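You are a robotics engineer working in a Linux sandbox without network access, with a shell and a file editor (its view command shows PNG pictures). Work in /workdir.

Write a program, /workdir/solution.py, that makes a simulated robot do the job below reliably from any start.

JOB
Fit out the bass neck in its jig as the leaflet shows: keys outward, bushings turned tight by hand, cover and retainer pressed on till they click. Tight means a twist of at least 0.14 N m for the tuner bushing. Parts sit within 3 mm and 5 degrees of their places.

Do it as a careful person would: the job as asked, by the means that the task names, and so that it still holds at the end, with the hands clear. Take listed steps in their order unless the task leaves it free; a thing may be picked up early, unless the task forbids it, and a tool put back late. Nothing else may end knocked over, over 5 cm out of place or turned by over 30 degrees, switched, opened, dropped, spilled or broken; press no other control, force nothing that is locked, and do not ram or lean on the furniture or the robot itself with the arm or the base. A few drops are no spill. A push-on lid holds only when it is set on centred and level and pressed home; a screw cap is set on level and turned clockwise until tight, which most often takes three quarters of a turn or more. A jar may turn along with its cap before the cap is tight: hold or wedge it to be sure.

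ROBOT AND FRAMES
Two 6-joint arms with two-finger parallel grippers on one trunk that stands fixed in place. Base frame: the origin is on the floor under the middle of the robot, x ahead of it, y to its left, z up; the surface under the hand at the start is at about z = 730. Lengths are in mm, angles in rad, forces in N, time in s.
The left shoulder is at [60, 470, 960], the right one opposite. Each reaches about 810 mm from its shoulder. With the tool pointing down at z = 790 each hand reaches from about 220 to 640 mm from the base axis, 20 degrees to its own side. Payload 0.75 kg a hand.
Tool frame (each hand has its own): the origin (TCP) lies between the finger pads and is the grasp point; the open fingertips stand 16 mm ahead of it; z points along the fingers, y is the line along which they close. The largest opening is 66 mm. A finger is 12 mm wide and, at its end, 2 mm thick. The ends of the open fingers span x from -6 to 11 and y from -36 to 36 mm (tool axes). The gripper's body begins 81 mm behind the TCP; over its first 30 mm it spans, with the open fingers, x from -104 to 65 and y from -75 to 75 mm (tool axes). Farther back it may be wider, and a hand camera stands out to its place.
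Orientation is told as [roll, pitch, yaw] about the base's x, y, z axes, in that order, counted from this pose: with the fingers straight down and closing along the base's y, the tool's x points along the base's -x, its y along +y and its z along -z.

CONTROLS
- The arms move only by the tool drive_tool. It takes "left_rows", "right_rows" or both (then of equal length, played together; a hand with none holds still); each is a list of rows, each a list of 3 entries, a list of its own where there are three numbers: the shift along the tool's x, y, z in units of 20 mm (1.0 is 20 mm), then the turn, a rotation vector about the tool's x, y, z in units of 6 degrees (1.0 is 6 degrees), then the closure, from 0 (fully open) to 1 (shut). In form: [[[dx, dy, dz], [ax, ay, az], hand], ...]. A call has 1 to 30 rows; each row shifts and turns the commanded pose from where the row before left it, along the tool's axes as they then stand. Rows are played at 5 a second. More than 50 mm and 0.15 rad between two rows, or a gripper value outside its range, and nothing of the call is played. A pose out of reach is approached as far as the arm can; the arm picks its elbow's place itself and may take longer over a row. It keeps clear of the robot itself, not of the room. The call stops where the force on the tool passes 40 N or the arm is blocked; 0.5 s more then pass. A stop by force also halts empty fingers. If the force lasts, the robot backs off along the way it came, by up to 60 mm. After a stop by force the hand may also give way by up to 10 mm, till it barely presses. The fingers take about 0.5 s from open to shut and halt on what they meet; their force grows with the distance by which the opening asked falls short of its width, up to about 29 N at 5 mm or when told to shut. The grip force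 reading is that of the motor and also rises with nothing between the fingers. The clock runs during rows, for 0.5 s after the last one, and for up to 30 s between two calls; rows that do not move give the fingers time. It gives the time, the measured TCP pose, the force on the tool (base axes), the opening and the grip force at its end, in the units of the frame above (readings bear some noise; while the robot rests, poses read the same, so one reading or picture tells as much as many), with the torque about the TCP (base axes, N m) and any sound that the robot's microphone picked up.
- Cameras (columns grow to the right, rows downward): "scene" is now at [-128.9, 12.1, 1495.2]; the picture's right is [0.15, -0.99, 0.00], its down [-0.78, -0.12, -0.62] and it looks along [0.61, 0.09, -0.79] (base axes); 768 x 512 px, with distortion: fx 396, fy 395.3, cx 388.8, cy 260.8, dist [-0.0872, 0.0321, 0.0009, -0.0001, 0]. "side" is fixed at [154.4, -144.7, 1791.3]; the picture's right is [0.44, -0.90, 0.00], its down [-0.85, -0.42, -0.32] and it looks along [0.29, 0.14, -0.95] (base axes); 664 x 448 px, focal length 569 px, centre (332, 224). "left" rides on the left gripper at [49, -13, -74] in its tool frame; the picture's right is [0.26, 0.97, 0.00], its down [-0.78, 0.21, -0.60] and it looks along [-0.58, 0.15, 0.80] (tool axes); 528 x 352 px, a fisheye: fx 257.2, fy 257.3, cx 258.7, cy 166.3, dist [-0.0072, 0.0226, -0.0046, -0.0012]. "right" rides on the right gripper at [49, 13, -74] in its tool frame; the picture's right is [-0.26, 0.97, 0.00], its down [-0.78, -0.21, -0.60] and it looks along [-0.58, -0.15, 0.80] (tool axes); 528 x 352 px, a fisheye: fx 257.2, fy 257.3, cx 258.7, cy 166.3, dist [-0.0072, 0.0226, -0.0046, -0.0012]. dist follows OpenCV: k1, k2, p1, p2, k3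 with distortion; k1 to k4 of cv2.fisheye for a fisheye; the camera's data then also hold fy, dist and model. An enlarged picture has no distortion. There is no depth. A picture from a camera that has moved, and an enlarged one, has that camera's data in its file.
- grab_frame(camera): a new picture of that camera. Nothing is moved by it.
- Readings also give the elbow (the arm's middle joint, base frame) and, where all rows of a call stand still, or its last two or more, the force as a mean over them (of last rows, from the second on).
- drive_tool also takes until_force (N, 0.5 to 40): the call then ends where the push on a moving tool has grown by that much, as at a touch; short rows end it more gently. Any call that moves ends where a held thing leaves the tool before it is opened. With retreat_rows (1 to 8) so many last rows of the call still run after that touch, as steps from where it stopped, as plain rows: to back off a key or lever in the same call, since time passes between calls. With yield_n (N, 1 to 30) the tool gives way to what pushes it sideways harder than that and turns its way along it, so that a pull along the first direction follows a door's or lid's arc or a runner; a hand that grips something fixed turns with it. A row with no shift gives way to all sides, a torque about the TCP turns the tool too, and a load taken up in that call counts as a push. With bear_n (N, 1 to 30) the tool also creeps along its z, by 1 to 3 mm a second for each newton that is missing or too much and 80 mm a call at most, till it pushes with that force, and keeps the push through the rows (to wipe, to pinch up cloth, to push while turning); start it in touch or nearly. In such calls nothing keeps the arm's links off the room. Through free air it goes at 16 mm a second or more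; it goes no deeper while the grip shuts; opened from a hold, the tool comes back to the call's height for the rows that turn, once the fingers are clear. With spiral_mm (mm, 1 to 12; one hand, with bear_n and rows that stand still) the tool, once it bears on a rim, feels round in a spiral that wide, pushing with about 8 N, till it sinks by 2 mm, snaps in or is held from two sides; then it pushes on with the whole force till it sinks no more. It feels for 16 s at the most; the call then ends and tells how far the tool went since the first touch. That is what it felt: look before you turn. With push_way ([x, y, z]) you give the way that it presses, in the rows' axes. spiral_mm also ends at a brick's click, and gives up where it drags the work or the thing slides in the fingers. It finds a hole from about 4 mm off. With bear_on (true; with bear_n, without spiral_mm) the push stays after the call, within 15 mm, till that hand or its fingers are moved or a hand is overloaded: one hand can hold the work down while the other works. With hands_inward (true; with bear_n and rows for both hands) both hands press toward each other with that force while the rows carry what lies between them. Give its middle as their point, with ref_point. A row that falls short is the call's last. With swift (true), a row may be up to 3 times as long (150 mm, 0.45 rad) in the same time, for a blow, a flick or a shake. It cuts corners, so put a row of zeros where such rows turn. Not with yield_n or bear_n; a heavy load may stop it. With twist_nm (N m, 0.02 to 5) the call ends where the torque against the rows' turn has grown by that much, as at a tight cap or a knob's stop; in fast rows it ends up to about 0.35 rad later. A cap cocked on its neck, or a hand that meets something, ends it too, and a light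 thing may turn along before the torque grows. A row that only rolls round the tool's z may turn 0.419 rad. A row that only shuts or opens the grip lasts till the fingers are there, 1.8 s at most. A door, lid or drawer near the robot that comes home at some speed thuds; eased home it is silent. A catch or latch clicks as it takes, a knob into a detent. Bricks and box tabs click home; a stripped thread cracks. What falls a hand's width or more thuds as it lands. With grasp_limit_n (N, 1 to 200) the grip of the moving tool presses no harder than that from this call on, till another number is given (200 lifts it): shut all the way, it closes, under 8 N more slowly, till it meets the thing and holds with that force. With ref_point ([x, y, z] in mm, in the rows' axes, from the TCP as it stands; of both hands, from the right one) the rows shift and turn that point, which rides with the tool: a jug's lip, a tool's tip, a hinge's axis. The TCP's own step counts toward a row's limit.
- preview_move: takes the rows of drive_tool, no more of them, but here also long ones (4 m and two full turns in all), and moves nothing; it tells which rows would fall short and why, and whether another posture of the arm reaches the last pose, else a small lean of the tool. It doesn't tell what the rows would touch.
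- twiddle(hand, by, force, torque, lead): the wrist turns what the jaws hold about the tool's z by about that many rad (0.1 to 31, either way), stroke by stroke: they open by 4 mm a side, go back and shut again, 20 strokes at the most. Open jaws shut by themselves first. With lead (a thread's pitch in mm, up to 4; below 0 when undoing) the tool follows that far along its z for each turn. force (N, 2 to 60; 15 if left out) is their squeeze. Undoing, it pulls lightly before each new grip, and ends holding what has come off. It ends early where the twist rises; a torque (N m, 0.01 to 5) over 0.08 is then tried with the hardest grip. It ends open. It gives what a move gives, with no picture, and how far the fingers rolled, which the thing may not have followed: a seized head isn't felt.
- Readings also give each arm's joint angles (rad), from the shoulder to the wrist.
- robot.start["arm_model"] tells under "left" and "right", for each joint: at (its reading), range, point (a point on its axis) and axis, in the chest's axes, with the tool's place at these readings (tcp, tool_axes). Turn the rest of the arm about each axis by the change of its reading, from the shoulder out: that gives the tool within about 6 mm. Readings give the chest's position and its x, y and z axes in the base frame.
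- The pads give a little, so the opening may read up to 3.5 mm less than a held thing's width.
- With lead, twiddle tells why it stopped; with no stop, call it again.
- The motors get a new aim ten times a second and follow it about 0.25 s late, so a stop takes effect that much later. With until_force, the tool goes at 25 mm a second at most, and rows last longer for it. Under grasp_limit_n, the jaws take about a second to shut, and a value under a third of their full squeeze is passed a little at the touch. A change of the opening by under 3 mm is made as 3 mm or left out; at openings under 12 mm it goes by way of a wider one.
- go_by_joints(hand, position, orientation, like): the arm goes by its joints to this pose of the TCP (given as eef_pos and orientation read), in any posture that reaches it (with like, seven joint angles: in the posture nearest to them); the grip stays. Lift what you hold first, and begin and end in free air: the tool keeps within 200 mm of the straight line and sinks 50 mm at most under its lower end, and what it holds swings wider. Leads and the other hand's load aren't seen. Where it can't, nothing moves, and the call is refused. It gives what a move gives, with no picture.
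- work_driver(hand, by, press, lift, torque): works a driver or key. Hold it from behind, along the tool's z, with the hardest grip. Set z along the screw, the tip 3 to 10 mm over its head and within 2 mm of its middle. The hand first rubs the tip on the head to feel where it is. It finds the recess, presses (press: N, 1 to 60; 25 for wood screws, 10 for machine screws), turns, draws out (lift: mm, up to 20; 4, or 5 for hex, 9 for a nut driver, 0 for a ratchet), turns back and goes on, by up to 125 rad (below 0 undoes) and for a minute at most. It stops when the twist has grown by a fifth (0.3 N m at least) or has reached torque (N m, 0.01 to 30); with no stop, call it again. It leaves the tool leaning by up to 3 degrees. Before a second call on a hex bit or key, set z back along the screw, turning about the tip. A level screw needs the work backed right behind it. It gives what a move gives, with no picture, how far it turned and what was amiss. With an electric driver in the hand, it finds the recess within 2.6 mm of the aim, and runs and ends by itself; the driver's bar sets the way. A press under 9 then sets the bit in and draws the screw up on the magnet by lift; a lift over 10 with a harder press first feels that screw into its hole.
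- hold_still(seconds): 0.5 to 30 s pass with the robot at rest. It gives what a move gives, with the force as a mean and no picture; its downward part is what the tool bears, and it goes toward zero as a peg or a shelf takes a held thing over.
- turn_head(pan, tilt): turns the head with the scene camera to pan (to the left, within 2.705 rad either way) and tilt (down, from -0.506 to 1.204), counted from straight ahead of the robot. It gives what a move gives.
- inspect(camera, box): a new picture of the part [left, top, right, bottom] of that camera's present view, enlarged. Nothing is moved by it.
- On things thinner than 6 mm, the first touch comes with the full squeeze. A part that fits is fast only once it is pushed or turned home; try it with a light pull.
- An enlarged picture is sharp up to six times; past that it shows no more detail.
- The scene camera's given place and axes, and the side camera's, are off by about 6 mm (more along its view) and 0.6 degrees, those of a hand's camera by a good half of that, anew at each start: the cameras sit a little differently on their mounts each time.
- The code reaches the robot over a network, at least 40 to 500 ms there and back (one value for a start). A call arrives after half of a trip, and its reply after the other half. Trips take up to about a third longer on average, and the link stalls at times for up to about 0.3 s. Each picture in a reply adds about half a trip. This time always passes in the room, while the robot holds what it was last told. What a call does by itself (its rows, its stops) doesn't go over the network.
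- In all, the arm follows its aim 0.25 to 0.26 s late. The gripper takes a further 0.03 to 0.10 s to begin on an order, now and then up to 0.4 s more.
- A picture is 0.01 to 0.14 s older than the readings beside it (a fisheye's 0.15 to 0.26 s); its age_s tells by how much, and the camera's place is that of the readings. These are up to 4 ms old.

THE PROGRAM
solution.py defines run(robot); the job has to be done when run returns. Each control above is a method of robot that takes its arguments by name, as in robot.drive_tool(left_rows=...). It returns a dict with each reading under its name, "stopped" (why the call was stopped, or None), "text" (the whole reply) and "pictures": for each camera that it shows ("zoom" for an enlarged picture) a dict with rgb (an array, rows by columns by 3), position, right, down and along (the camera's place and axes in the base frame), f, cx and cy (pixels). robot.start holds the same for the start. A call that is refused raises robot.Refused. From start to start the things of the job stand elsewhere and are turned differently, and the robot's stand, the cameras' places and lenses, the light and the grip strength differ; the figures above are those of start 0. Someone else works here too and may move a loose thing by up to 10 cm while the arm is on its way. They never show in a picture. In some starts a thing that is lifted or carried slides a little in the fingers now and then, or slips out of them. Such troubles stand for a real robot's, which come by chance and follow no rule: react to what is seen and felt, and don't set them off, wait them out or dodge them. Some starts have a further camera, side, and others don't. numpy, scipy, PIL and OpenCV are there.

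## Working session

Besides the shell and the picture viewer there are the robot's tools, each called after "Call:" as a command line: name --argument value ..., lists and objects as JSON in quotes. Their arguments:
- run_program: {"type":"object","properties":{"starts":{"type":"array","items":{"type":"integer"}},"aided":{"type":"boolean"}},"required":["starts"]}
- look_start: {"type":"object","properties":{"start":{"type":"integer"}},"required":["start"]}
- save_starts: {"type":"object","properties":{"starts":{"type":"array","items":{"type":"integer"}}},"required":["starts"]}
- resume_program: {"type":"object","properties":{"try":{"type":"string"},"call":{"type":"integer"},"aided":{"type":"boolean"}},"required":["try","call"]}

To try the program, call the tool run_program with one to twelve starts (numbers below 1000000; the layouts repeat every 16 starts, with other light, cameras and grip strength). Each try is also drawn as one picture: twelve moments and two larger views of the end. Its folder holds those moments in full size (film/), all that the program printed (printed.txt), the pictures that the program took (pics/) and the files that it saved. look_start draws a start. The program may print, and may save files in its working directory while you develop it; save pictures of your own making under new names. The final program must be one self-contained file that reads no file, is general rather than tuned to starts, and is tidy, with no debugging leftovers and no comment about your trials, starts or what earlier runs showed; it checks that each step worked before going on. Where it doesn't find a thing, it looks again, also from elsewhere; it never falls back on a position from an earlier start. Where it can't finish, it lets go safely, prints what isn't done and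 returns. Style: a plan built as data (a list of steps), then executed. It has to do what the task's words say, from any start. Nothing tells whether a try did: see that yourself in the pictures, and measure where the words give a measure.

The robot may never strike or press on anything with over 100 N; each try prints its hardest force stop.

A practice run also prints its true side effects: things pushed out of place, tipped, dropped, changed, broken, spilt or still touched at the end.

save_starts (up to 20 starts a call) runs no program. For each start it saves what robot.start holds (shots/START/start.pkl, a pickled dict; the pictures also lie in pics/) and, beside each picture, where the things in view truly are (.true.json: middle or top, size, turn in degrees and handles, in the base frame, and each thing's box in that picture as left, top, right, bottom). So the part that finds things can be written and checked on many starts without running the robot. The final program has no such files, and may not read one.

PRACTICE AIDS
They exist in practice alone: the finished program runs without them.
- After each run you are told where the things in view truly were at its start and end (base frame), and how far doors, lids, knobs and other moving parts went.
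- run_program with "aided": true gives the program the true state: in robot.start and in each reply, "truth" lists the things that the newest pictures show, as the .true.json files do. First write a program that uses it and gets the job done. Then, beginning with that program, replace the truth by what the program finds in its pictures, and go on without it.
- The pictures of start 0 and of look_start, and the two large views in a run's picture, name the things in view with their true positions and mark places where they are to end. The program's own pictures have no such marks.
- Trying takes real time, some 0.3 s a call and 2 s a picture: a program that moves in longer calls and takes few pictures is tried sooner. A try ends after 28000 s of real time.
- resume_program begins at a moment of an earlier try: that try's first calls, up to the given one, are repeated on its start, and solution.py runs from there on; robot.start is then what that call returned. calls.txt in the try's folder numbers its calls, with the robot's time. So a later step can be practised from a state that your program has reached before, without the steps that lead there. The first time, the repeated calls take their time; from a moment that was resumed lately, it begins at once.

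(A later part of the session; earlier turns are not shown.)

```bash
cd /workdir; cat src/i_plan.py src/k_hands.py
```

```text
# ------------------------------------------------------------------ regrasping

TIP = np.array([3.7, 0.0, 16.0])
TURNS = np.arange(24) * 15 * DEG
# The cost of a grip that is better avoided by moving the part first.
POOR = 3.0


def across(turns):
    return [np.array([np.cos(a), np.sin(a), 0.0]) for a in turns]


class Pinch:
    """Two faces to hold a part by: their middle, the line across them, and how far the tips pass."""

    def __init__(self, point, axis, width, depth, cost=0.0, corner=False):
        self.point, self.axis, self.width = np.array(point, float), axis, width
        self.depth, self.cost, self.corner = depth, cost, corner

    def turned(self, S):
        return Pinch(apply(S, self.point), apply(S, self.axis), self.width, self.depth, self.cost, self.corner)

    def tools(self):
        """The tool poses, in the part's frame, that make this pinch."""
        first = unit(np.cross(self.axis, np.cross(self.axis, Z if abs(self.axis[2]) < 0.9 else X)))
        for angle in np.arange(72) * 5 * DEG:
            z = rot(angle * self.axis) @ first
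            R = np.c_[np.cross(self.axis, z), self.axis, z]
            if self.corner:
                down = R.T @ Z * np.sign(z[2])
                contact = TIP + 4.6 * X * np.clip(down[0] / 0.2, -1, 1) - self.depth * down
            else:
                contact = TIP - self.depth * Z
            yield pose(R, self.point - R @ contact)


def resting(shape, up):
    """The pose of a shape that rests on the plane z = 0 with this direction of its own upward."""
    up = unit(np.array(up, float))
    R = rot(unit(np.cross(up, Z) + 1e-9 * X) * angle_between(up, Z))
    return pose(R, -(R @ shape.middle) * (1, 1, 0) - Z * (shape.corners @ up).min())


class Kind:
    """How parts of one kind lie and can be held. Stands are the upward directions with which they can be
    set down, lies those in which they may be found. They look the same after 1/folds of a turn,
    and may be let fall by drop."""

    def __init__(self, name, count, stands, lies, pinches, folds=1, drop=0.0):
        self.shape, self.count, self.lies = SHAPES[name], count, lies
        self.pinches, self.folds, self.drop = pinches, folds, drop
        self.rests = [at(0, 0, 0, turn) @ resting(self.shape, up) for up in stands
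                      for turn in (TURNS[:len(TURNS) // folds] if abs(up[2]) == 1 else TURNS)]

    def grips(self):
        """All tool poses round the part at which only the pads touch it, with their pinches."""
        grips = [(G, pinch) for pinch in self.pinches for G in pinch.tools()
                 if all(room_between(shape, G @ place, self.shape, np.eye(4), 1.0) > 0
                        for shape, place in hand_at(pinch.width + 1.5 + 30 * abs(pinch.axis[2])))]
        turns = [at(0, 0, 0, 2 * np.pi * k / self.folds) for k in range(self.folds)]
        return (np.array([S @ G for S in turns for G, _ in grips]),
                [pinch.turned(S) for S in turns for _, pinch in grips])


KINDS = {
    "neck": Kind("neck", 1, [], [Z], [Pinch((0, NECK_BALANCE, 17), side * ry(roll * DEG) @ X, 50.8, 8, abs(roll) / 5)
                                      for side in (1, -1) for roll in (0, 4, 8, -4, -8)]),
    "tuner": Kind("tuner", 5, [Z], [Z, (0.11, 0.92, -0.37), (-0.21, -0.95, -0.22), (-0.2, -0.98, 0), (0.14, 0.99, 0),
                                    (0.99, 0, -0.11), (-0.61, 0, -0.79)],
                  [Pinch((0, 0, height), axis, 9.2, depth, cost) for axis in across(TURNS)
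                   for height, depth, cost in ((33, 8, 0), (48, 4, 2))]),
    "washer": Kind("washer", 5, [Z], [Z],
                   [Pinch((0, 0, 1), Y, 21.5, 3.5, 0, True), Pinch((0, 0, 1), Y, 21.5, 0.8, 0.5, True)], 24, 3.5),
    "bushing": Kind("bushing", 5, [Z, Y, X], [Z, -Z, Y, (0, 0.95, 0.32)],
                    [Pinch((0, 0, 13.6), Y, 18.9, 2.0, 0, True), Pinch((0, 0, 13.6), X, 21.5, 3.5, 1.0),
                     Pinch((0, 0, 2), X, 11.8, 8.0, 1.5)], 6),
    "nut": Kind("nut", 1, [Z, Y, -Y], [Z, -Z, Y, -Y],
                [Pinch((0, 0, 7), Y, 5, 1.5, 0, True), Pinch((0, 0, 5.5), X, 45.3, 2, 0.3, True)], 2, 1.0),
    "cover": Kind("cover", 1, [Z, (0.95, 0, 0.3), (-0.95, 0, 0.3)],
                  [Z, -Z, (0.83, 0.13, 0.54), (-0.83, 0.13, 0.54), (0.65, 0, 0.76), (-0.65, 0, 0.76), (0.99, 0.16, 0), (-0.99, 0.16, 0)],
                  [Pinch((0, 0, 8.4), side * axis, width, depth, cost, True) for side in (1, -1)
                   for axis, width, depth, cost in ((Y, 30.8, 2.7, 0), (Y, 30.8, 1.4, 0.9), (X, 18.3, 4.5, POOR))], 1, 2.5),
    "retainer": Kind("retainer", 1, [Z, X], [Z, -Z, X, (0.88, 0, 0.47)], [Pinch((0, 0, 14.3), Y, 16, 3.0, 0, True)], 24, 1.0),
}
PALM_CORNERS = np.vstack([np.c_[corners, np.ones(8)] for _, _, corners in SHAPES["palm"].solids])


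def tip_corners(width):
    return np.array([[x, y, TIP[2]] for x in (-1.5, 8.9) for y in (-width / 2, width / 2)])


class Carry:
    """One hand takes a part by a grip and sets it down at a pose, which may be its final one."""

    def __init__(self, arm, grip, pinch, goal, final, poor):
        self.arm, self.grip, self.pinch, self.goal, self.final, self.poor = arm, grip, pinch, goal, final, poor


class Planner:
    """Finds the cheapest chain of carries that brings a part to one of its goals."""

    def __init__(self, cell, part):
        self.cell, self.part, self.kind = cell, part, KINDS[part.kind]
        self.grips, self.pinches = self.kind.grips
        self.arms = list(cell.arms.values())
        self.extra = np.array([pinch.cost for pinch in self.pinches])
        self.tips = np.array([apply(G, tip_corners(pinch.width)) for G, pinch in zip(self.grips, self.pinches)])

    def heights(self, points, floor):
        """How far points are above a level floor, or with none given, from whatever stands there."""
        if floor is not None:
            return points[..., 2] - floor
        return self.cell.clearance(points.reshape(-1, 3), self.part, 0.0).reshape(points.shape[:2])

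    def costs(self, T, floor=None):
        """For each hand and grip, how awkward it is to take the part at T, and to leave it there."""
        slant = np.arccos(np.clip(-self.grips[:, :3, 2] @ T[2, :3], -1, 1))
        low = (T[2] @ self.grips @ PALM_CORNERS.T).min(1)
        upright = np.flatnonzero((slant < 62 * DEG) & (low > TABLE_Z))
        costs = np.full((2, 2, len(self.grips)), np.inf, np.float32)
        if len(upright):
            tools, tips = T @ self.grips[upright], apply(T, self.tips[upright])
            plain = [1 + (slant[upright] / (40 * DEG)) ** 2 + arm.strain(tools) + self.extra[upright] for arm in self.arms]
            for table, rise in zip(costs, (0.0, self.kind.drop)):
                table[:, upright] = np.where(self.heights(tips + rise * Z, floor).min(1) > -0.3, plain, np.inf)
        return costs.reshape(2, -1)

    def crowding(self, T, index, leaving):
        """The cost of what stands near a grip that takes or leaves the part at T."""
        index %= len(self.grips)
        tool, width, drop = T @ self.grips[index], self.pinches[index].width, self.kind.drop * leaving
        if min(self.cell.room(shifted(tool, drop * Z), opening, self.part, cap=1.0) for opening in (width, width + 6)) < -0.4:
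            return np.inf
        room = self.cell.room(shifted(tool, 8 * Z), width + 10, self.part, cap=7.0)
        cramped = not leaving and self.cell.room(shifted(tool, 1.5 * Z), width + 11, self.part, cap=1.0) < 0
        return np.inf if room < 1 else (1 - room / 7) ** 2 * 2 + POOR * cramped

    def spots(self):
        """Level places where the part may be set down on its way."""
        places = [(x, y, z) for x, z in ((JIG_X, POCKET_Z), (66, 0), (0, 0)) for y in range(-300, 101, 40) if z == 0 or y > -140]
        return self.cell.roomy(places, self.part)

    def plan(self, goals):
        """The first carry of the best chain, if there is one."""
        part, count = self.part, len(self.grips)
        places = [part.T, *goals]
        table = [self.costs(T) for T in places]
        for costs in table[1:]:
            costs[1] += 10 * np.tile(self.extra >= POOR, 2)
        cost, chain = self.search(places, np.array(table), len(goals), 1, 1)
        if cost > 7:
            for spot, rest in itertools.product(self.spots(), self.kind.rests):
                places.append(spot @ rest)
                table.append(self.costs(places[-1], spot[2, 3]))
            longer = self.search(places, np.array(table), len(goals), 2, 5)
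            chain = longer[1] if longer[0] + 1 < cost else chain
        if chain is None:
            return None
        (_, taken), (place, left) = chain[:2]
        grip, pinch = self.grips[taken % count], self.pinches[taken % count]
        return Carry(self.arms[taken // count], grip, pinch, places[place] @ self.grips[left % count] @ inv(grip),
                     place <= len(goals), pinch.cost + self.crowding(part.T, taken, False) >= POOR)

    def search(self, places, table, goals, fewest, most):
        """The cost and the (place, grip) pairs of the cheapest of the shortest chains of carries.
        What stands around is checked as needed."""
        take, leave = table.transpose(1, 0, 2)
        alike, checked = np.arange(take.shape[1]).reshape(2, self.kind.folds, -1), set()
        for _ in range(400):
            to_go = [np.where((np.arange(len(places)) - 1) % len(places) < goals, 0, np.inf)]
            held = []
            while len(held) < fewest or to_go[-1][0] == np.inf:
                ends = np.flatnonzero(np.isfinite(to_go[-1]))
                if len(held) == most or not len(ends):
                    return np.inf, None
                best = (leave[ends] + to_go[-1][ends, None]).min(0)[alike].min(1, keepdims=True)
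                held.append(np.broadcast_to(best, alike.shape).ravel())
                useful = np.flatnonzero(np.isfinite(held[-1]))
                to_go.append((take[:, useful] + held[-1][useful]).min(1, initial=np.inf))
            chain, place = [], 0
            for holding, rest in zip(held[::-1], to_go[-2::-1]):
                grip = np.argmin(take[place] + holding)
                hand, _, k = np.unravel_index(grip, alike.shape)
                same = alike[hand, :, k]
                end, fold = divmod(np.argmin(leave[:, same] + rest[:, None]), len(same))
                chain += [(place, grip), (end, same[fold])]
                place = end
            fresh = {(k % 2, *pair) for k, pair in enumerate(chain)} - checked
            if not fresh:
                return to_go[-1][0], chain
            for leaving, place, grip in fresh:
                (take, leave)[leaving][place, grip] += self.crowding(places[place], grip, leaving)
            checked |= fresh
        return np.inf, None
# ------------------------------------------------------------------- handling

ON_THE_FLAT = spread(5, 0.1, 0.2, 10)
NECK_WEIGHT = 7.0


def pushing(force):
    return np.array([0, 0, -force, 0, 0, 0.0])


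def backed(tool, height):
    """A tool's pose raised in the way that keeps a part midway between its fingers."""
    return shifted(tool, height * unit(Z - tool[:3, 1] * tool[2, 1]))


class Hands(Scout):
    """Picking up, setting down and seating."""

    def opening_for(self, part, job):
        tool = backed(part.T @ job.grip, 4)
        widths = np.minimum(OPENING, job.pinch.width + np.array([20.0, 15.0, 10.0, 7.0]))
        return max(widths, key=lambda w: min(self.room(tool, w, part), (w - job.pinch.width) / 2, 3.5))

    def pick(self, part, job):
        """Take a part by a grip and lift it; False if it lies otherwise than planned for."""
        arm, expected = job.arm, part.T
        opening = self.opening_for(part, job)
        arm.closure = 1 - opening / OPENING
        over = apply(part.T, part.shape.corners)[:, 2].max() - apply(part.T @ job.grip, tip_corners(0))[:, 2].min() + 3
        self.travel(arm, backed(part.T @ job.grip, max(over + 4, 24)))
        bias = np.zeros(3)
        for attempt in range(5):
            if not self.look(arm, apply(part.T, job.pinch.point), part, ON_THE_FLAT):
                raise Trouble(f"a {part.kind} is not where it was seen", part)
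            moved = gap(expected, part.T)
            if length(moved[:3]) > 6 or length(moved[3:]) > 10 * DEG:
                return False
            arm.settle(backed(part.T @ job.grip, 10 if opening > job.pinch.width + 18 else max(over, 8)), 1.0, 3)
            if attempt == 0:
                self.look(arm, apply(part.T, job.pinch.point), part, ON_THE_FLAT)
            tool = part.T @ job.grip
            lands = self.clearance(apply(shifted(tool, -1.5 * Z), tip_corners(job.pinch.width + 2)), part, 1.0).min() < 0
            arm.follow(arm.line(shifted(tool, -Z - bias), 5), pushing(4 * lands))
            if lands and arm.tool[2, 3] > tool[2, 3] + 0.9:
                arm.follow([arm.joints(shifted(tool, -Z - bias))] * 2, pushing(6.5))
            miss = gap(tool, arm.tool)
            if length(miss[:2]) < 2.0 and abs(miss[2]) < (1.5 if lands else 2.0):
                break
            bias = np.clip(bias + 0.7 * miss[:3], -3, 3)
            arm.move(backed(arm.tool, 14), 7)
        else:
            raise Trouble(f"the fingers do not get round the {part.kind}")
        arm.grip(0, 10 if job.pinch.cost >= POOR else 200)
        if abs(arm.width + 1.0 - job.pinch.width) > 2.5:
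            raise Trouble(f"the fingers did not close on the {part.kind}", part)
        inside = inv(arm.tool) @ part.T
        inside[1, 3] -= apply(inside, job.pinch.point)[1]
        part.put(inside, about(apply(inside, job.pinch.point), inside, (1, 0.3, 0.7, 0.8, 4, 3)), arm)
        arm.held, arm.job, arm.taken_at = part, job, arm.tool
        arm.load = -pushing(NECK_WEIGHT * (part.kind == "neck"))
        arm.move(shifted(arm.tool, 22 * Z), 6)
        self.check_hold(arm)
        return True

    def check_hold(self, arm, target=None, watcher=None, size=220):
        """See how the part sits in the fingers now."""
        part, inside = arm.held, self.belief[arm.held]
        pivot = apply(inside, arm.job.pinch.point)
        self.belief.fade(part, 1.0, about(pivot, inside, (0.15, 0.03, 0.1, 0.05, 0.5, 0.3)))
        slide = about(pivot, inside, (2.5, 0.3, 2, 1, 10, 6) if part.kind != "neck" else (3, 0.3, 2, 1.5, 3, 1))
        if not self.look(watcher or arm, apply(arm.tool, pivot) if target is None else target, part, slide, size):
            raise Trouble(f"the {part.kind} is not in the fingers as it should be", part)

    def see(self, arm, part, slide=None):
        """Make out a part that has been let go: from where the hand is, or else from other sides."""
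        if not self.look(arm, part.centre, part, slide):
            for swing, tilt in ((0, -10), (70, 10), (-70, 10)):
                if self.measure(self.visit(part.centre, 60, swing, tilt), part, 0.4, slide).found:
                    return
            raise Trouble(f"the {part.kind} is not seen where it was put", part)

    def holding_at(self, arm, T, rise=0.0):
        """The tool's pose that has the held part at T, or so much above it."""
        return shifted(T, rise * Z) @ inv(self.belief[arm.held])

    def release(self, arm, T, cov):
        """Open the fingers and lift them off the part, which is then expected at T."""
        part = arm.held
        arm.load = np.zeros(6)
        arm.grip(arm.width + 9)
        part.put(T, cov)
        arm.held = None
        arm.move(shifted(arm.tool, 28 * Z), 9)

    def free_rise(self, arm, T):
        """How near to T the fingertips let the held part come down."""
        return next((h for h in np.arange(0, 6, 0.5)
                     if self.room(self.holding_at(arm, T, h), arm.width, arm.held, cap=1.0) > 0), 6.0)

    def set_down(self, arm, T):
        """Stand the held part on a level place, and see how it comes to rest."""
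        part = arm.held
        self.travel(arm, self.holding_at(arm, T, 14))
        self.check_hold(arm)
        foot = apply(part.T, part.shape.corners)[:, 2].min() - apply(T, part.shape.corners)[:, 2].min()
        T = shifted(T, (part.T[2, 3] - T[2, 3] - foot) * Z)
        arm.move(self.holding_at(arm, T, self.free_rise(arm, T) - 0.7), 4)
        self.release(arm, shifted(T, (part.T[:3, 3] - T[:3, 3]) * (1, 1, 0)), spread(1.2, 0.1, 0.2, 3))
        if T[2, 2] < 0.9 or not self.look(arm, part.centre, part, ON_THE_FLAT):
            self.refind(part)

    def bring(self, kind, goals):
        """Get a part into a hand that can take it to one of the goals, regrasping on the way."""
        for _ in range(10):
            part = self.find(kind)
            job = Planner(self, part).plan(goals)
            if (job is None or job.poor) and self.shove(part):
                continue
            if job is None:
                raise Trouble(f"no way is seen to carry the {kind}", part)
            if self.pick(part, job):
                if job.final:
                    return job.arm, part, job.goal
                self.set_down(job.arm, job.goal)
        raise Trouble(f"the {kind} could not be brought to its place")

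    def let_go(self, arm):
        """Put back what a hand still holds, open it and lift it clear."""
        part, arm.trim = arm.held, np.zeros(6)
        if part and arm.width > arm.job.pinch.width - 4:
            with contextlib.suppress(Trouble):
                self.travel(arm, shifted(arm.taken_at, 20 * Z), 25)
                arm.move(shifted(arm.taken_at, 0.5 * Z), 4)
        if part:
            part.put(part.T, spread(3, 1, 3, 3))
        arm.held, arm.load = None, np.zeros(6)
        arm.grip(max(arm.width, min(arm.width + 12, 40 + 26 * (part is self.neck))))
        arm.follow(arm.paced([arm.q, arm.raised(arm.tool, 40)], 10))

    def fingertip(self, point, part, stroke=0.0):
        """An arm and a pose with the tip of its shut fingers at a point, from which they can make a stroke."""
        def poses_for(arm):
            grid = np.array(list(itertools.product(range(-90, 91, 30), range(0, 46, 5))))
            poses = [tool_at(point, arm.heading(point) + a * DEG, b * DEG) @ at(-TIP[0] - 4.6 * (b > 0), 0, -TIP[2]) for a, b in grid]
            costs = ((grid / (90, 15)) ** 2).sum(1) + arm.strain(np.array([shifted(T, stroke) for T in poses]))
            return np.array(poses), costs

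        return self.easiest(self.arms.values(), poses_for,
                            lambda T: min(self.room(shifted(T, share * stroke + Z), 0, part) for share in (0, 0.5, 1)) > 1.2)

    def shove(self, part):
        """Push a part that is hemmed in a little way into the open, lengthwise if it can be; False if there is no such way."""
        corners, foot, radius = apply(part.T, part.shape.corners), foot_of(part.shape, part.T), part.shape.radius
        probes = np.vstack([ring(circle(radius + more), 5.0) for more in (5, 15)]) + foot

        def gain(way):
            free = min(self.clearance(corners + far * way + 2.5 * Z, part, 1.0).min() for far in (4, 10, 16, 22)) > 0
            borne = self.clearance(ring(circle(radius), -4.0) + foot + 22 * way, part, 1.0).max() < 0
            return free * borne * np.mean(self.clearance(probes + 22 * way, part, 4.0) - self.clearance(probes, part, 4.0))

        for way in sorted(across(TURNS), key=lambda way: -gain(way) * np.ptp(corners @ way))[:6]:
            for height in np.arange(foot[2] + 2, corners[:, 2].max() - 2.5) if gain(way) > 0.3 else ():
                upper = corners[corners[:, 2] > height + 1]
                start = np.r_[upper.mean(0)[:2], height] - (radius + 9) * way
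                stroke = (((upper - start) @ way).min() + 20) * way
                if self.clearance(np.vstack([ring(circle(7), 0.0) + start + share * stroke for share in (0, 0.5, 1)]), part, 2.0).min() > 0.7:
                    arm, T = self.fingertip(start, part, stroke)
                    arm.closure = 1.0
                    self.travel(arm, shifted(T, 15 * Z))
                    self.bearings(arm, start)
                    arm.settle(T, 0.8, 3)
                    arm.move(shifted(T, stroke), 3)
                    arm.move(shifted(T, stroke - 5 * way + 30 * Z), 8)
                    self.refind(part)
                    return True
        return False

    def press(self, part, clicks):
        """Press on a part's top with shut fingers, harder and harder, till there have been so many clicks."""
        top = apply(part.T, part.shape.corners[:, 2].max() * Z)
        arm, T = self.fingertip(top, part)
        arm.closure = 1.0
        self.travel(arm, shifted(T, 20 * Z))
        self.bearings(arm, top)
        arm.settle(shifted(T, 5 * Z), 0.8, 4)
        arm.move(T, 3)
        for force in (6, 11, 16, 20, 24, 27, 30, 32):
            arm.follow([arm.joints(shifted(T, -Z))] * 2, pushing(force))
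            if self.clicks >= clicks or length(arm.force) > 32:
                break
        arm.follow([arm.joints(T)] * 2)
        arm.move(shifted(T, 25 * Z), 8)
        return arm

    def seat(self, arm, goal, rim, sink, force=4.0, tip=(0, 0, 0)):
        """Put the held part's tip into its hole. It meets the rim so high above the goal, and must sink so far."""
        part = arm.held

        def height():
            return apply(part.T, tip)[2] - apply(goal, tip)[2]

        self.travel(arm, self.holding_at(arm, goal, rim + 12))
        for attempt in range(4):
            self.check_hold(arm, apply(goal, tip) + rim * Z)
            arm.settle(self.holding_at(arm, goal, rim + 3.5), 0.8, 3, apply(self.belief[part], tip))
            self.check_hold(arm, apply(goal, tip) + rim * Z)
            arm.move(self.holding_at(arm, goal, rim - 1), 3)
            bias = np.zeros(3)
            for round_ in range(6):
                if height() < rim - sink:
                    return
                search = (arm.stir, arm.wiggle)[round_ % 2]
                search(shifted(self.holding_at(arm, goal, rim - sink - 0.3), -bias), 1.6 + 0.25 * round_, pushing(force))
                bias[:2] = np.clip(bias + 0.6 * (apply(part.T, tip) - apply(goal, tip)), -2, 2)[:2]
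            if height() < rim - sink:
                return
            arm.move(shifted(arm.tool, 12 * Z), 4)
        raise Trouble(f"the {part.kind} does not go in")
```

```bash
cd /workdir; cat src/l_spanner.py src/m_job.py src/n_run.py
```

```text
# ------------------------------------------------------------------- bushings

HEX_WIDTH, SIXTH = 18.9, np.pi / 3
HEX_TIPS, CLEAR_WIDTH = FACE_Z + WASHER_Z + 1.9, 34.0
# Readings of the twist, which hold about 0.05 N m of the wrist's own friction.
SNUG, FIRM, TIGHT = 0.13, 0.19, 0.245


class Spanner:
    """A hand that works on the bushing on one post, swinging about the post's axis between two headings."""

    def __init__(self, cell, arm, goal):
        self.cell, self.arm, self.post = cell, arm, goal[:2, 3]
        self.snug, self.flats = False, OPENING
        yaws, options = np.arange(-180, 360, 10) * DEG, []
        for self.tilt in np.array([0, *range(10, 46, 5)]) * DEG:
            tools = np.array([self.tool(yaw) for yaw in yaws])
            costs = arm.strain(tools) + (self.tilt / (40 * DEG)) ** 2
            for k in np.flatnonzero(np.isfinite(costs[:36])):
                if cell.room(shifted(tools[k], 25 * Z), CLEAR_WIDTH, cap=4.0) < 3:
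                    costs[k::36] = np.inf
            for steps, extra in ((18, 0), (12, 0.15), (6, 0.7)) if self.tilt == 0 else ((12, 0.45), (6, 0.7)):
                means = np.lib.stride_tricks.sliding_window_view(costs, steps + 1).mean(1)
                options.append((means.min() + extra, self.tilt, *yaws[means.argmin() + np.array([0, steps])]))
        cost, self.tilt, self.end, self.start = min(options)
        if cost == np.inf:
            raise Trouble("a post is out of reach")

    def tool(self, yaw, height=HEX_TIPS, behind=None):
        """The fingers' lowest corners are at this height, and so far behind the post.
        Upright, the hand turns by its wrist alone."""
        if behind is None:
            behind = 5.2 * (1 - (self.tilt / (42 * DEG)) ** 2) if self.tilt else 8.9
        return tool_at(np.r_[self.post, height] - behind * rz(yaw) @ X, yaw, self.tilt) @ at(-8.9, 0, -TIP[2])

    def come_over(self, T, width):
        self.arm.closure = 1 - width / OPENING
        self.cell.travel(self.arm, shifted(T, 28 * Z))

    def jiggle(self, yaw):
        """Push the washer under a loose bushing to and fro, so that the bushing's tube can drop through it."""
        arm = self.arm
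        arm.phase += 2.4
        middle = (self.start + self.end) / 2 + 0.4 * (self.start - self.end) * np.sin(arm.phase)
        T = self.tool(middle + wrap(yaw - middle, SIXTH), FACE_Z, 2.7 if self.tilt else 5.2)
        self.come_over(T, CLEAR_WIDTH)
        arm.settle(shifted(T, 5 * Z), 1.0, 3)
        arm.follow(arm.line(shifted(T, -0.5 * Z), 3), pushing(2))
        arm.grip(24.5)
        ahead = np.cross(T[:3, 1], Z)
        stops = [4.5 * (-1) ** k * T[:3, 1] + np.sin(arm.phase + k) * ahead for k in range(7)] + [np.zeros(3)]
        arm.follow([arm.joints(shifted(T, stop)) for stop in np.repeat(stops, 3, 0)], pushing(2))
        arm.grip(CLEAR_WIDTH)
        arm.move(shifted(T, 32 * Z), 9)

    def twist(self):
        """The torque that the wrist feels against a clockwise turn."""
        return -self.arm.moment @ tool_reading(self.arm.reply, self.arm.hand)[:3, 2]

    def get_round(self, T, slack):
        """See to it that the open fingers stand at T beside the bushing, at most so much lower."""
        for _ in range(12):
            miss = gap(T, self.arm.tool)
            if length(miss[:2]) < 2.5 and -slack < miss[2] < 1.8:
                return
            self.arm.settle(T, 0.0, 1)
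        raise Trouble("the fingers do not get round a bushing")

    def heading(self):
        """Where the hand is in its swing."""
        return self.end + wrap(yaw_of(self.arm.tool @ pose(DOWN)) - self.end - 1.5) + 1.5

    def swing(self, yaw, **options):
        """Grip the bushing where the hand stands and turn it to a heading, bearing down to keep the tuner in its pocket."""
        arm, T, angle = self.arm, self.arm.tool, yaw - self.heading()
        T = at(*-self.post, 0) @ shifted(T, T[:3, 1] * (T[:2, 1] @ (self.post - T[:2, 3])))
        turns = np.linspace(0, angle, int(abs(angle) / 0.14) + 2)[1:]
        return arm.follow([arm.joints(at(*self.post, 0, turn) @ T) for turn in turns], pushing(3.5), 0, **options)

    def tight(self, twists):
        """Whether the twist has stayed high, or is firm enough for the hexagon to prise the fingers apart."""
        prised = self.arm.width > self.flats + 0.55
        return len(twists) > 2 and np.mean(twists[-3:]) > TIGHT or len(twists) > 1 and prised and np.mean(twists[-2:]) > FIRM

    def stroke(self, yaw):
        """Turn from a heading toward the end of the swing, in small steps while the bushing resists.
        Gives the heading reached and whether the bushing is tight."""
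        arm, trim, twists = self.arm, self.arm.trim.copy(), []
        while yaw > self.end + DEG:
            if self.snug:
                yaw = max(yaw - 4 * DEG, self.end)
                self.swing(yaw)
                twists.append(self.twist())
                self.snug = len(twists) < 7 or max(twists[-4:]) > SNUG
            else:
                self.snug, twists = self.swing(self.end, twist_nm=SNUG), []
                yaw = min(self.heading(), yaw) if self.snug else self.end
            arm.trim = trim.copy()
            if arm.width < HEX_WIDTH - 4:
                break
            self.flats = min(self.flats, arm.width)
            if self.tight(twists):
                return yaw, True
        return yaw, False

    def tighten(self, yaw, height):
        """Run the bushing down from this height, stroke by stroke, till it is tight."""
        arm, turns = self.arm, 0.0
        yaw = self.start - (self.start - yaw) % SIXTH
        self.come_over(self.tool(yaw), CLEAR_WIDTH)
        for _ in range(60):
            rise = 0.6 * np.clip(height - turns - 1.3, 0, 3)
            self.get_round(self.tool(yaw, HEX_TIPS + rise), 1.2 + rise)
            reached, tight = self.stroke(yaw)
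            if tight:
                arm.grip(CLEAR_WIDTH)
                return arm.move(shifted(arm.tool, 30 * Z), 9)
            turns += (yaw - reached) / (2 * np.pi) * (abs(arm.width + 1 - HEX_WIDTH) < 1.2)
            if turns > 7:
                break
            rise, trim = 0.6 * np.clip(height - turns - 1.3, 0, 3), arm.trim.copy()
            back = [arm.joints(self.tool(heading, HEX_TIPS + rise))
                    for heading in np.linspace(reached, self.start, int((self.start - reached) / 0.14) + 2)[1:]]
            arm.follow(back, width=CLEAR_WIDTH)
            arm.trim, yaw = trim + 0.4 * np.clip(back[-1] - arm.q, -0.008, 0.008), self.start
        raise Trouble("a bushing does not get tight")
# -------------------------------------------------------------------- the job

POCKETS = [at(JIG_X + x, y, POCKET_Z, 0 if x > 0 else np.pi) for x, y in HOLES]
NECK_HOME, HEADSTOCK = at(JIG_X, 0, NECK_Z), np.array([0, -255.0, 0])
ASSEMBLY = joined([(SHAPES["neck"], NECK_HOME)] + [(SHAPES["tuner"], T) for T in POCKETS])
SIDINGS = [(x, y, 0) for y in range(-365, -466, -20) for x in range(10, 231, 22)] + [(228, -120, 0), (228, -70, 0)]
# How far a fitted part may be seen to stand and to lean from its goal (mm, degrees).
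SLACK = {"tuner": (1.5, 3.5), "washer": (2.8, 15), "nut": (2.0, 4.5), "cover": (2.5, 8), "retainer": (2.5, 10)}


def sits(part, goal, ease=1.0):
    shift, tilt = ease * np.array(SLACK[part.kind])
    return (length(gap(goal, part.T)[:3]) < shift and angle_between(goal[:3, 2], part.T[:3, 2]) < tilt * DEG
            and abs(wrap(yaw_of(part.T) - yaw_of(goal), 2 * np.pi / KINDS[part.kind].folds)) < 8 * DEG)


def covered(points):
    """Whether any of these points lies under or close beside the neck and its tuners once they are in the jig."""
    return min(ASSEMBLY.clearance(ring(points[:, :2], z), 20.0).min() for z in (21.0, 35.0)) < 8


class Fitter(Hands):
    """The steps of the leaflet. Each raises Trouble unless it is seen to have worked."""

    def __init__(self, robot):
        super().__init__(robot)
        self.threaded, self.clicks_due = None, {}

    def recover(self, lost):
        """Let go with both hands, and look anew for a part that is lost or was held."""
        for arm in self.arms.values():
            lost = arm.held or lost
            if not arm.parked:
                with contextlib.suppress(Trouble, self.robot.Refused):
                    self.let_go(arm)
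        self.allow_drift(1.2)
        if lost:
            self.threaded = None
            with contextlib.suppress(Trouble, self.robot.Refused):
                self.refind(lost)

    def accept(self, arm, part, goal, ease=1.0):
        """Count a part as fitted only if it is seen at its goal."""
        part.fitted = False
        self.see(arm, part, spread(3, 3, 8, 8))
        if not sits(part, goal, ease):
            raise Trouble(f"the {part.kind} does not sit right")
        part.fitted = True

    def in_place(self, kind, goals):
        """Whether the next part of a kind sits at one of these goals already; it then counts as fitted."""
        part = self.find(kind)
        part.fitted = any(sits(part, goal) for goal in goals)
        return part.fitted

    def vacant(self, kind, goals):
        taken = [part.T[:2, 3] for part in self.parts(kind, True)]
        return [T for T in goals if all(length(T[:2, 3] - place) > 20 for place in taken)]

    def clear_jig(self):
        """Move aside the parts that the keys or the neck would cover."""
        for _ in range(8):
            part = next((thing for thing in self.things if thing.kind in LOOSE and thing.kind != "tuner" and not thing.fitted
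                         and covered(apply(thing.T, thing.shape.corners))), None)
            if part is None:
                return
            if not part.sure:
                self.examine(part.kind, part.centre * (1, 1, 0))
                continue
            spots = [T for T in self.roomy(SIDINGS, part) if not covered(ring(circle(30, *T[:2, 3]), 0))]
            arm, _, goal = self.bring(part.kind, [T @ rest for T in spots[:4] for rest in KINDS[part.kind].rests[:12]])
            self.set_down(arm, goal)
        raise Trouble("the jig is not clear")

    def fit_tuner(self):
        goals = self.vacant("tuner", POCKETS)
        if self.in_place("tuner", goals):
            return
        arm, part, goal = self.bring("tuner", goals)
        self.seat(arm, goal, PLATE_Z - POCKET_Z, 2.3)
        arm.follow(arm.line(self.holding_at(arm, goal), 2), pushing(3))
        self.release(arm, goal, spread(0.5, 1.5, 3, 1.5))
        self.accept(arm, part, goal)

    def recheck(self, *kinds):
        """Look again at the fitted parts of these kinds; one that has left its place counts as loose again."""
        for part in [part for kind in kinds for part in self.parts(kind, True)]:
            self.accept(self.face(part.centre, 80), part, part.T, 1.4)

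    def neck_is_home(self, arms=None):
        """Whether the neck is seen to lie in the jig at both of its ends."""
        def worst():
            return max(length(apply(self.neck.T, end) - apply(NECK_HOME, end)) / most
                       for end, most in ((HEADSTOCK, 1.6), (290 * Y, 3.0)))

        if worst() < 3:
            for swing in (-70, 70, 0):
                self.visit(apply(NECK_HOME, HEADSTOCK + HEAD_Z * Z), 70, swing, 0, arms=arms, size=300)
        return worst() < 1

    def fit_neck(self):
        self.find("neck")
        if not self.neck_is_home():
            if self.neck.T[0, 3] < JIG_X - 60:
                self.recheck("tuner")
            if not self.neck_is_home([self.lay_neck()]):
                raise Trouble("the neck does not sit right")
        self.neck.fitted = True

    def lay_neck(self):
        """One hand holds the neck where it balances; the other, which is returned, watches the holes meet the posts."""
        arm, neck, goal = self.bring("neck", [NECK_HOME])
        head, rim = apply(goal, HEADSTOCK), POCKET_Z + POST_TOP - NECK_Z
        watcher, T = self.vantage(head + 50 * Z, 70, 0, -15, [other for other in self.arms.values() if other is not arm], 45)
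        watcher.closure, watcher.parked = 0.0, False
        self.cross(watcher, T)
        self.bearings(watcher, head, 300, neck)

        def watch():
            self.check_hold(arm, apply(neck.T, HEADSTOCK + HEAD_Z * Z), watcher, 300)
            return apply(neck.T, HEADSTOCK) - head

        arm.move(self.holding_at(arm, pose(goal[:3, :3], neck.T[:3, 3] * (1, 1, 0)), NECK_Z + rim + 19), 8)
        self.check_hold(arm, size=340)
        arm.follow(arm.paced([arm.q, *arm.line(self.holding_at(arm, goal, rim + 19), 30)], 12))
        watch()
        for attempt in range(6):
            arm.settle(self.holding_at(arm, goal, rim + 11), 1.2, 3, apply(self.belief[neck], HEADSTOCK))
            if length(watch()[:2]) < 2.0:
                arm.move(self.holding_at(arm, goal, rim - 12), 5)
                height = watch()[2]
                if height < rim - 2.5:
                    break
                arm.move(shifted(arm.tool, 22 * Z), 6)
        else:
            raise Trouble("the neck does not go over the posts")
        for attempt in range(8):
            if height > 5 and attempt < 3:
                arm.follow(arm.line(self.holding_at(arm, goal, 1), 4), pushing(2 * attempt))
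            else:
                arm.stir(self.holding_at(arm, goal), 1.2 + 0.3 * attempt, pushing(4))
            height = watch()[2]
            if height < 1.2:
                break
        self.release(arm, goal, about(head, goal, (0.7, 0.7, 2, 0.3, 0.5, 0.1)))
        self.bearings(arm, neck.centre, 340)
        return watcher

    def posts(self, kind, height, turns):
        """The poses at this height on the posts that have no part of this kind yet."""
        return self.vacant(kind, [at(*tuner.T[:2, 3], height, turn) for tuner in self.parts("tuner", True) for turn in turns])

    def slide_on(self, arm, goal, height):
        """Put the held part over its post and down to so high above the goal, as far as the fingers allow."""
        part = arm.held
        self.seat(arm, goal, POCKET_Z + POST_TOP - goal[2, 3], 3.0, 2.5)
        height = max(height, self.free_rise(arm, goal))
        for attempt in range(5):
            arm.move(self.holding_at(arm, goal, max(height, part.T[2, 3] - goal[2, 3] - 12) - 0.7), 3)
            above = part.T[2, 3] - goal[2, 3]
            if above < height + 2 + 0.5 * attempt:
                return
            if arm.force[2] > 3:
                arm.stir(self.holding_at(arm, goal, above - 2), 1.5, pushing(1))
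        raise Trouble(f"the {part.kind} sticks on its post")

    def fit_washer(self):
        goals = self.posts("washer", FACE_Z, [0])
        if self.in_place("washer", goals):
            return
        arm, part, goal = self.bring("washer", goals)
        self.slide_on(arm, goal, 0.0)
        self.release(arm, goal, spread(1.0, 0.5, 1, 1))
        self.accept(arm, part, goal)

    def height_of(self, arm, part, goal):
        """How far a bushing is seen to stand above its goal."""
        part.put(pose(rz(yaw_of(part.T)), goal[:3, 3] + 5 * Z), spread(0.4, 4, 1, 15))
        self.see(arm, part)
        return part.T[2, 3] - goal[2, 3]

    def fit_bushing(self):
        """Put a bushing on a post, unless one is loose there already, and turn it tight."""
        if self.threaded is None:
            arm, part, goal = self.bring("bushing", self.posts("bushing", FACE_Z + WASHER_Z - TUBE_Z, TURNS[:4]))
            self.slide_on(arm, goal, TUBE_Z + 0.5)
            self.release(arm, shifted(goal, 7.5 * Z), spread(0.4, 3, 1, 10))
            self.threaded = arm, part, goal
        arm, part, goal = self.threaded
        spanner = Spanner(self, arm, goal)
        for attempt in itertools.count():
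            height = self.height_of(arm, part, goal)
            if height < 6.5:
                break
            if attempt == 8:
                raise Trouble("a bushing does not pass its washer")
            spanner.jiggle(yaw_of(part.T))
        spanner.tighten(yaw_of(part.T), height)
        if self.height_of(arm, part, goal) > 1.8:
            raise Trouble("a bushing is not down on its washer")
        part.fitted, self.threaded = True, None

    def insert(self, kind, goals, rim, sink):
        """Put a part into its hole in the neck, whose rim it meets so high above its goal."""
        arm, part, goal = self.bring(kind, goals)
        self.seat(arm, goal, rim, sink)
        arm.follow(arm.line(self.holding_at(arm, goal, self.free_rise(arm, goal)), 2), pushing(3))
        self.release(arm, goal, spread(0.4, 1.5, 2, 1))
        return arm, part, goal

    def fit_nut(self):
        goals = [self.neck.T @ at(0, NUT_Y, SLOT_Z, turn) for turn in (0, np.pi)]
        if not self.in_place("nut", goals):
            self.accept(*self.insert("nut", goals, BOARD_Z - SLOT_Z, 3.5))

    def click_in(self, kind, home, rim):
        clicks, goal = self.clicks_due.setdefault(kind, self.clicks + 1), self.neck.T @ home
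        if self.clicks >= clicks and self.in_place(kind, [goal]):
            return
        arm, part, goal = self.insert(kind, [goal], rim, 3.0)
        self.see(arm, part, spread(3, 3, 8, 8))
        if length(gap(goal, part.T)[:3] * (1, 1, 0.4)) > 2:
            raise Trouble(f"the {kind} is not in its hole")
        arm = self.press(part, clicks)
        if self.clicks < clicks:
            raise Trouble(f"the {kind} does not click")
        part.put(goal, spread(0.4, 1, 1, 1))
        self.accept(arm, part, goal)

    def fit_cover(self):
        self.click_in("cover", at(0, COVER_Y, HEAD_Z - TAB_Z), TAB_Z)

    def fit_retainer(self):
        self.click_in("retainer", at(*RETAINER_XY, HEAD_Z - PIN_Z), PIN_Z)

    def check_all(self):
        self.recheck("nut", "cover", "retainer")
# ------------------------------------------------------------------- the plan

# A step with a kind is done as long as so many parts of that kind are fitted; any other, once it has worked.
Step = collections.namedtuple("Step", "name action kind count", defaults=(None, 1))
FIVE = range(1, 6)
PLAN = [
    Step("find the jig, the neck and the parts", Fitter.survey),
    Step("clear the jig", Fitter.clear_jig),
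    *(Step(f"set tuner {k} in its pocket, key outward", Fitter.fit_tuner, "tuner", k) for k in FIVE),
    Step("lay the neck over the posts", Fitter.fit_neck, "neck"),
    *(Step(f"put washer {k} on its post", Fitter.fit_washer, "washer", k) for k in FIVE),
    *(Step(f"turn bushing {k} tight", Fitter.fit_bushing, "bushing", k) for k in FIVE),
    Step("set the nut in its slot", Fitter.fit_nut, "nut"),
    Step("press the cover on", Fitter.fit_cover, "cover"),
    Step("press the retainer on", Fitter.fit_retainer, "retainer"),
    Step("see that the small parts still sit", Fitter.check_all),
]
ATTEMPTS = 6


def attempt(fitter, step):
    """Whether a step works; if not, both hands let go."""
    fitter.allow_drift(0.3)
    try:
        step.action(fitter)
    except (Trouble, fitter.robot.Refused) as trouble:
        print(f"Could not {step.name}: {trouble}.")
        fitter.recover(getattr(trouble, "lost", None))
        return False
    return True


def run(robot):
    fitter, worked, tries = Fitter(robot), set(), collections.Counter()
    while True:
        undone = [step for step in PLAN if (len(fitter.parts(step.kind, True)) < step.count if step.kind else step not in worked)]
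        if not undone or tries[undone[0]] == ATTEMPTS:
            break
        tries[undone[0]] += 1
        if attempt(fitter, undone[0]):
            worked.add(undone[0])
    with contextlib.suppress(Trouble, robot.Refused):
        fitter.park_both()
    print("Not done: " + "; ".join(step.name for step in undone) + "." if undone else "The neck is fitted out.")
```

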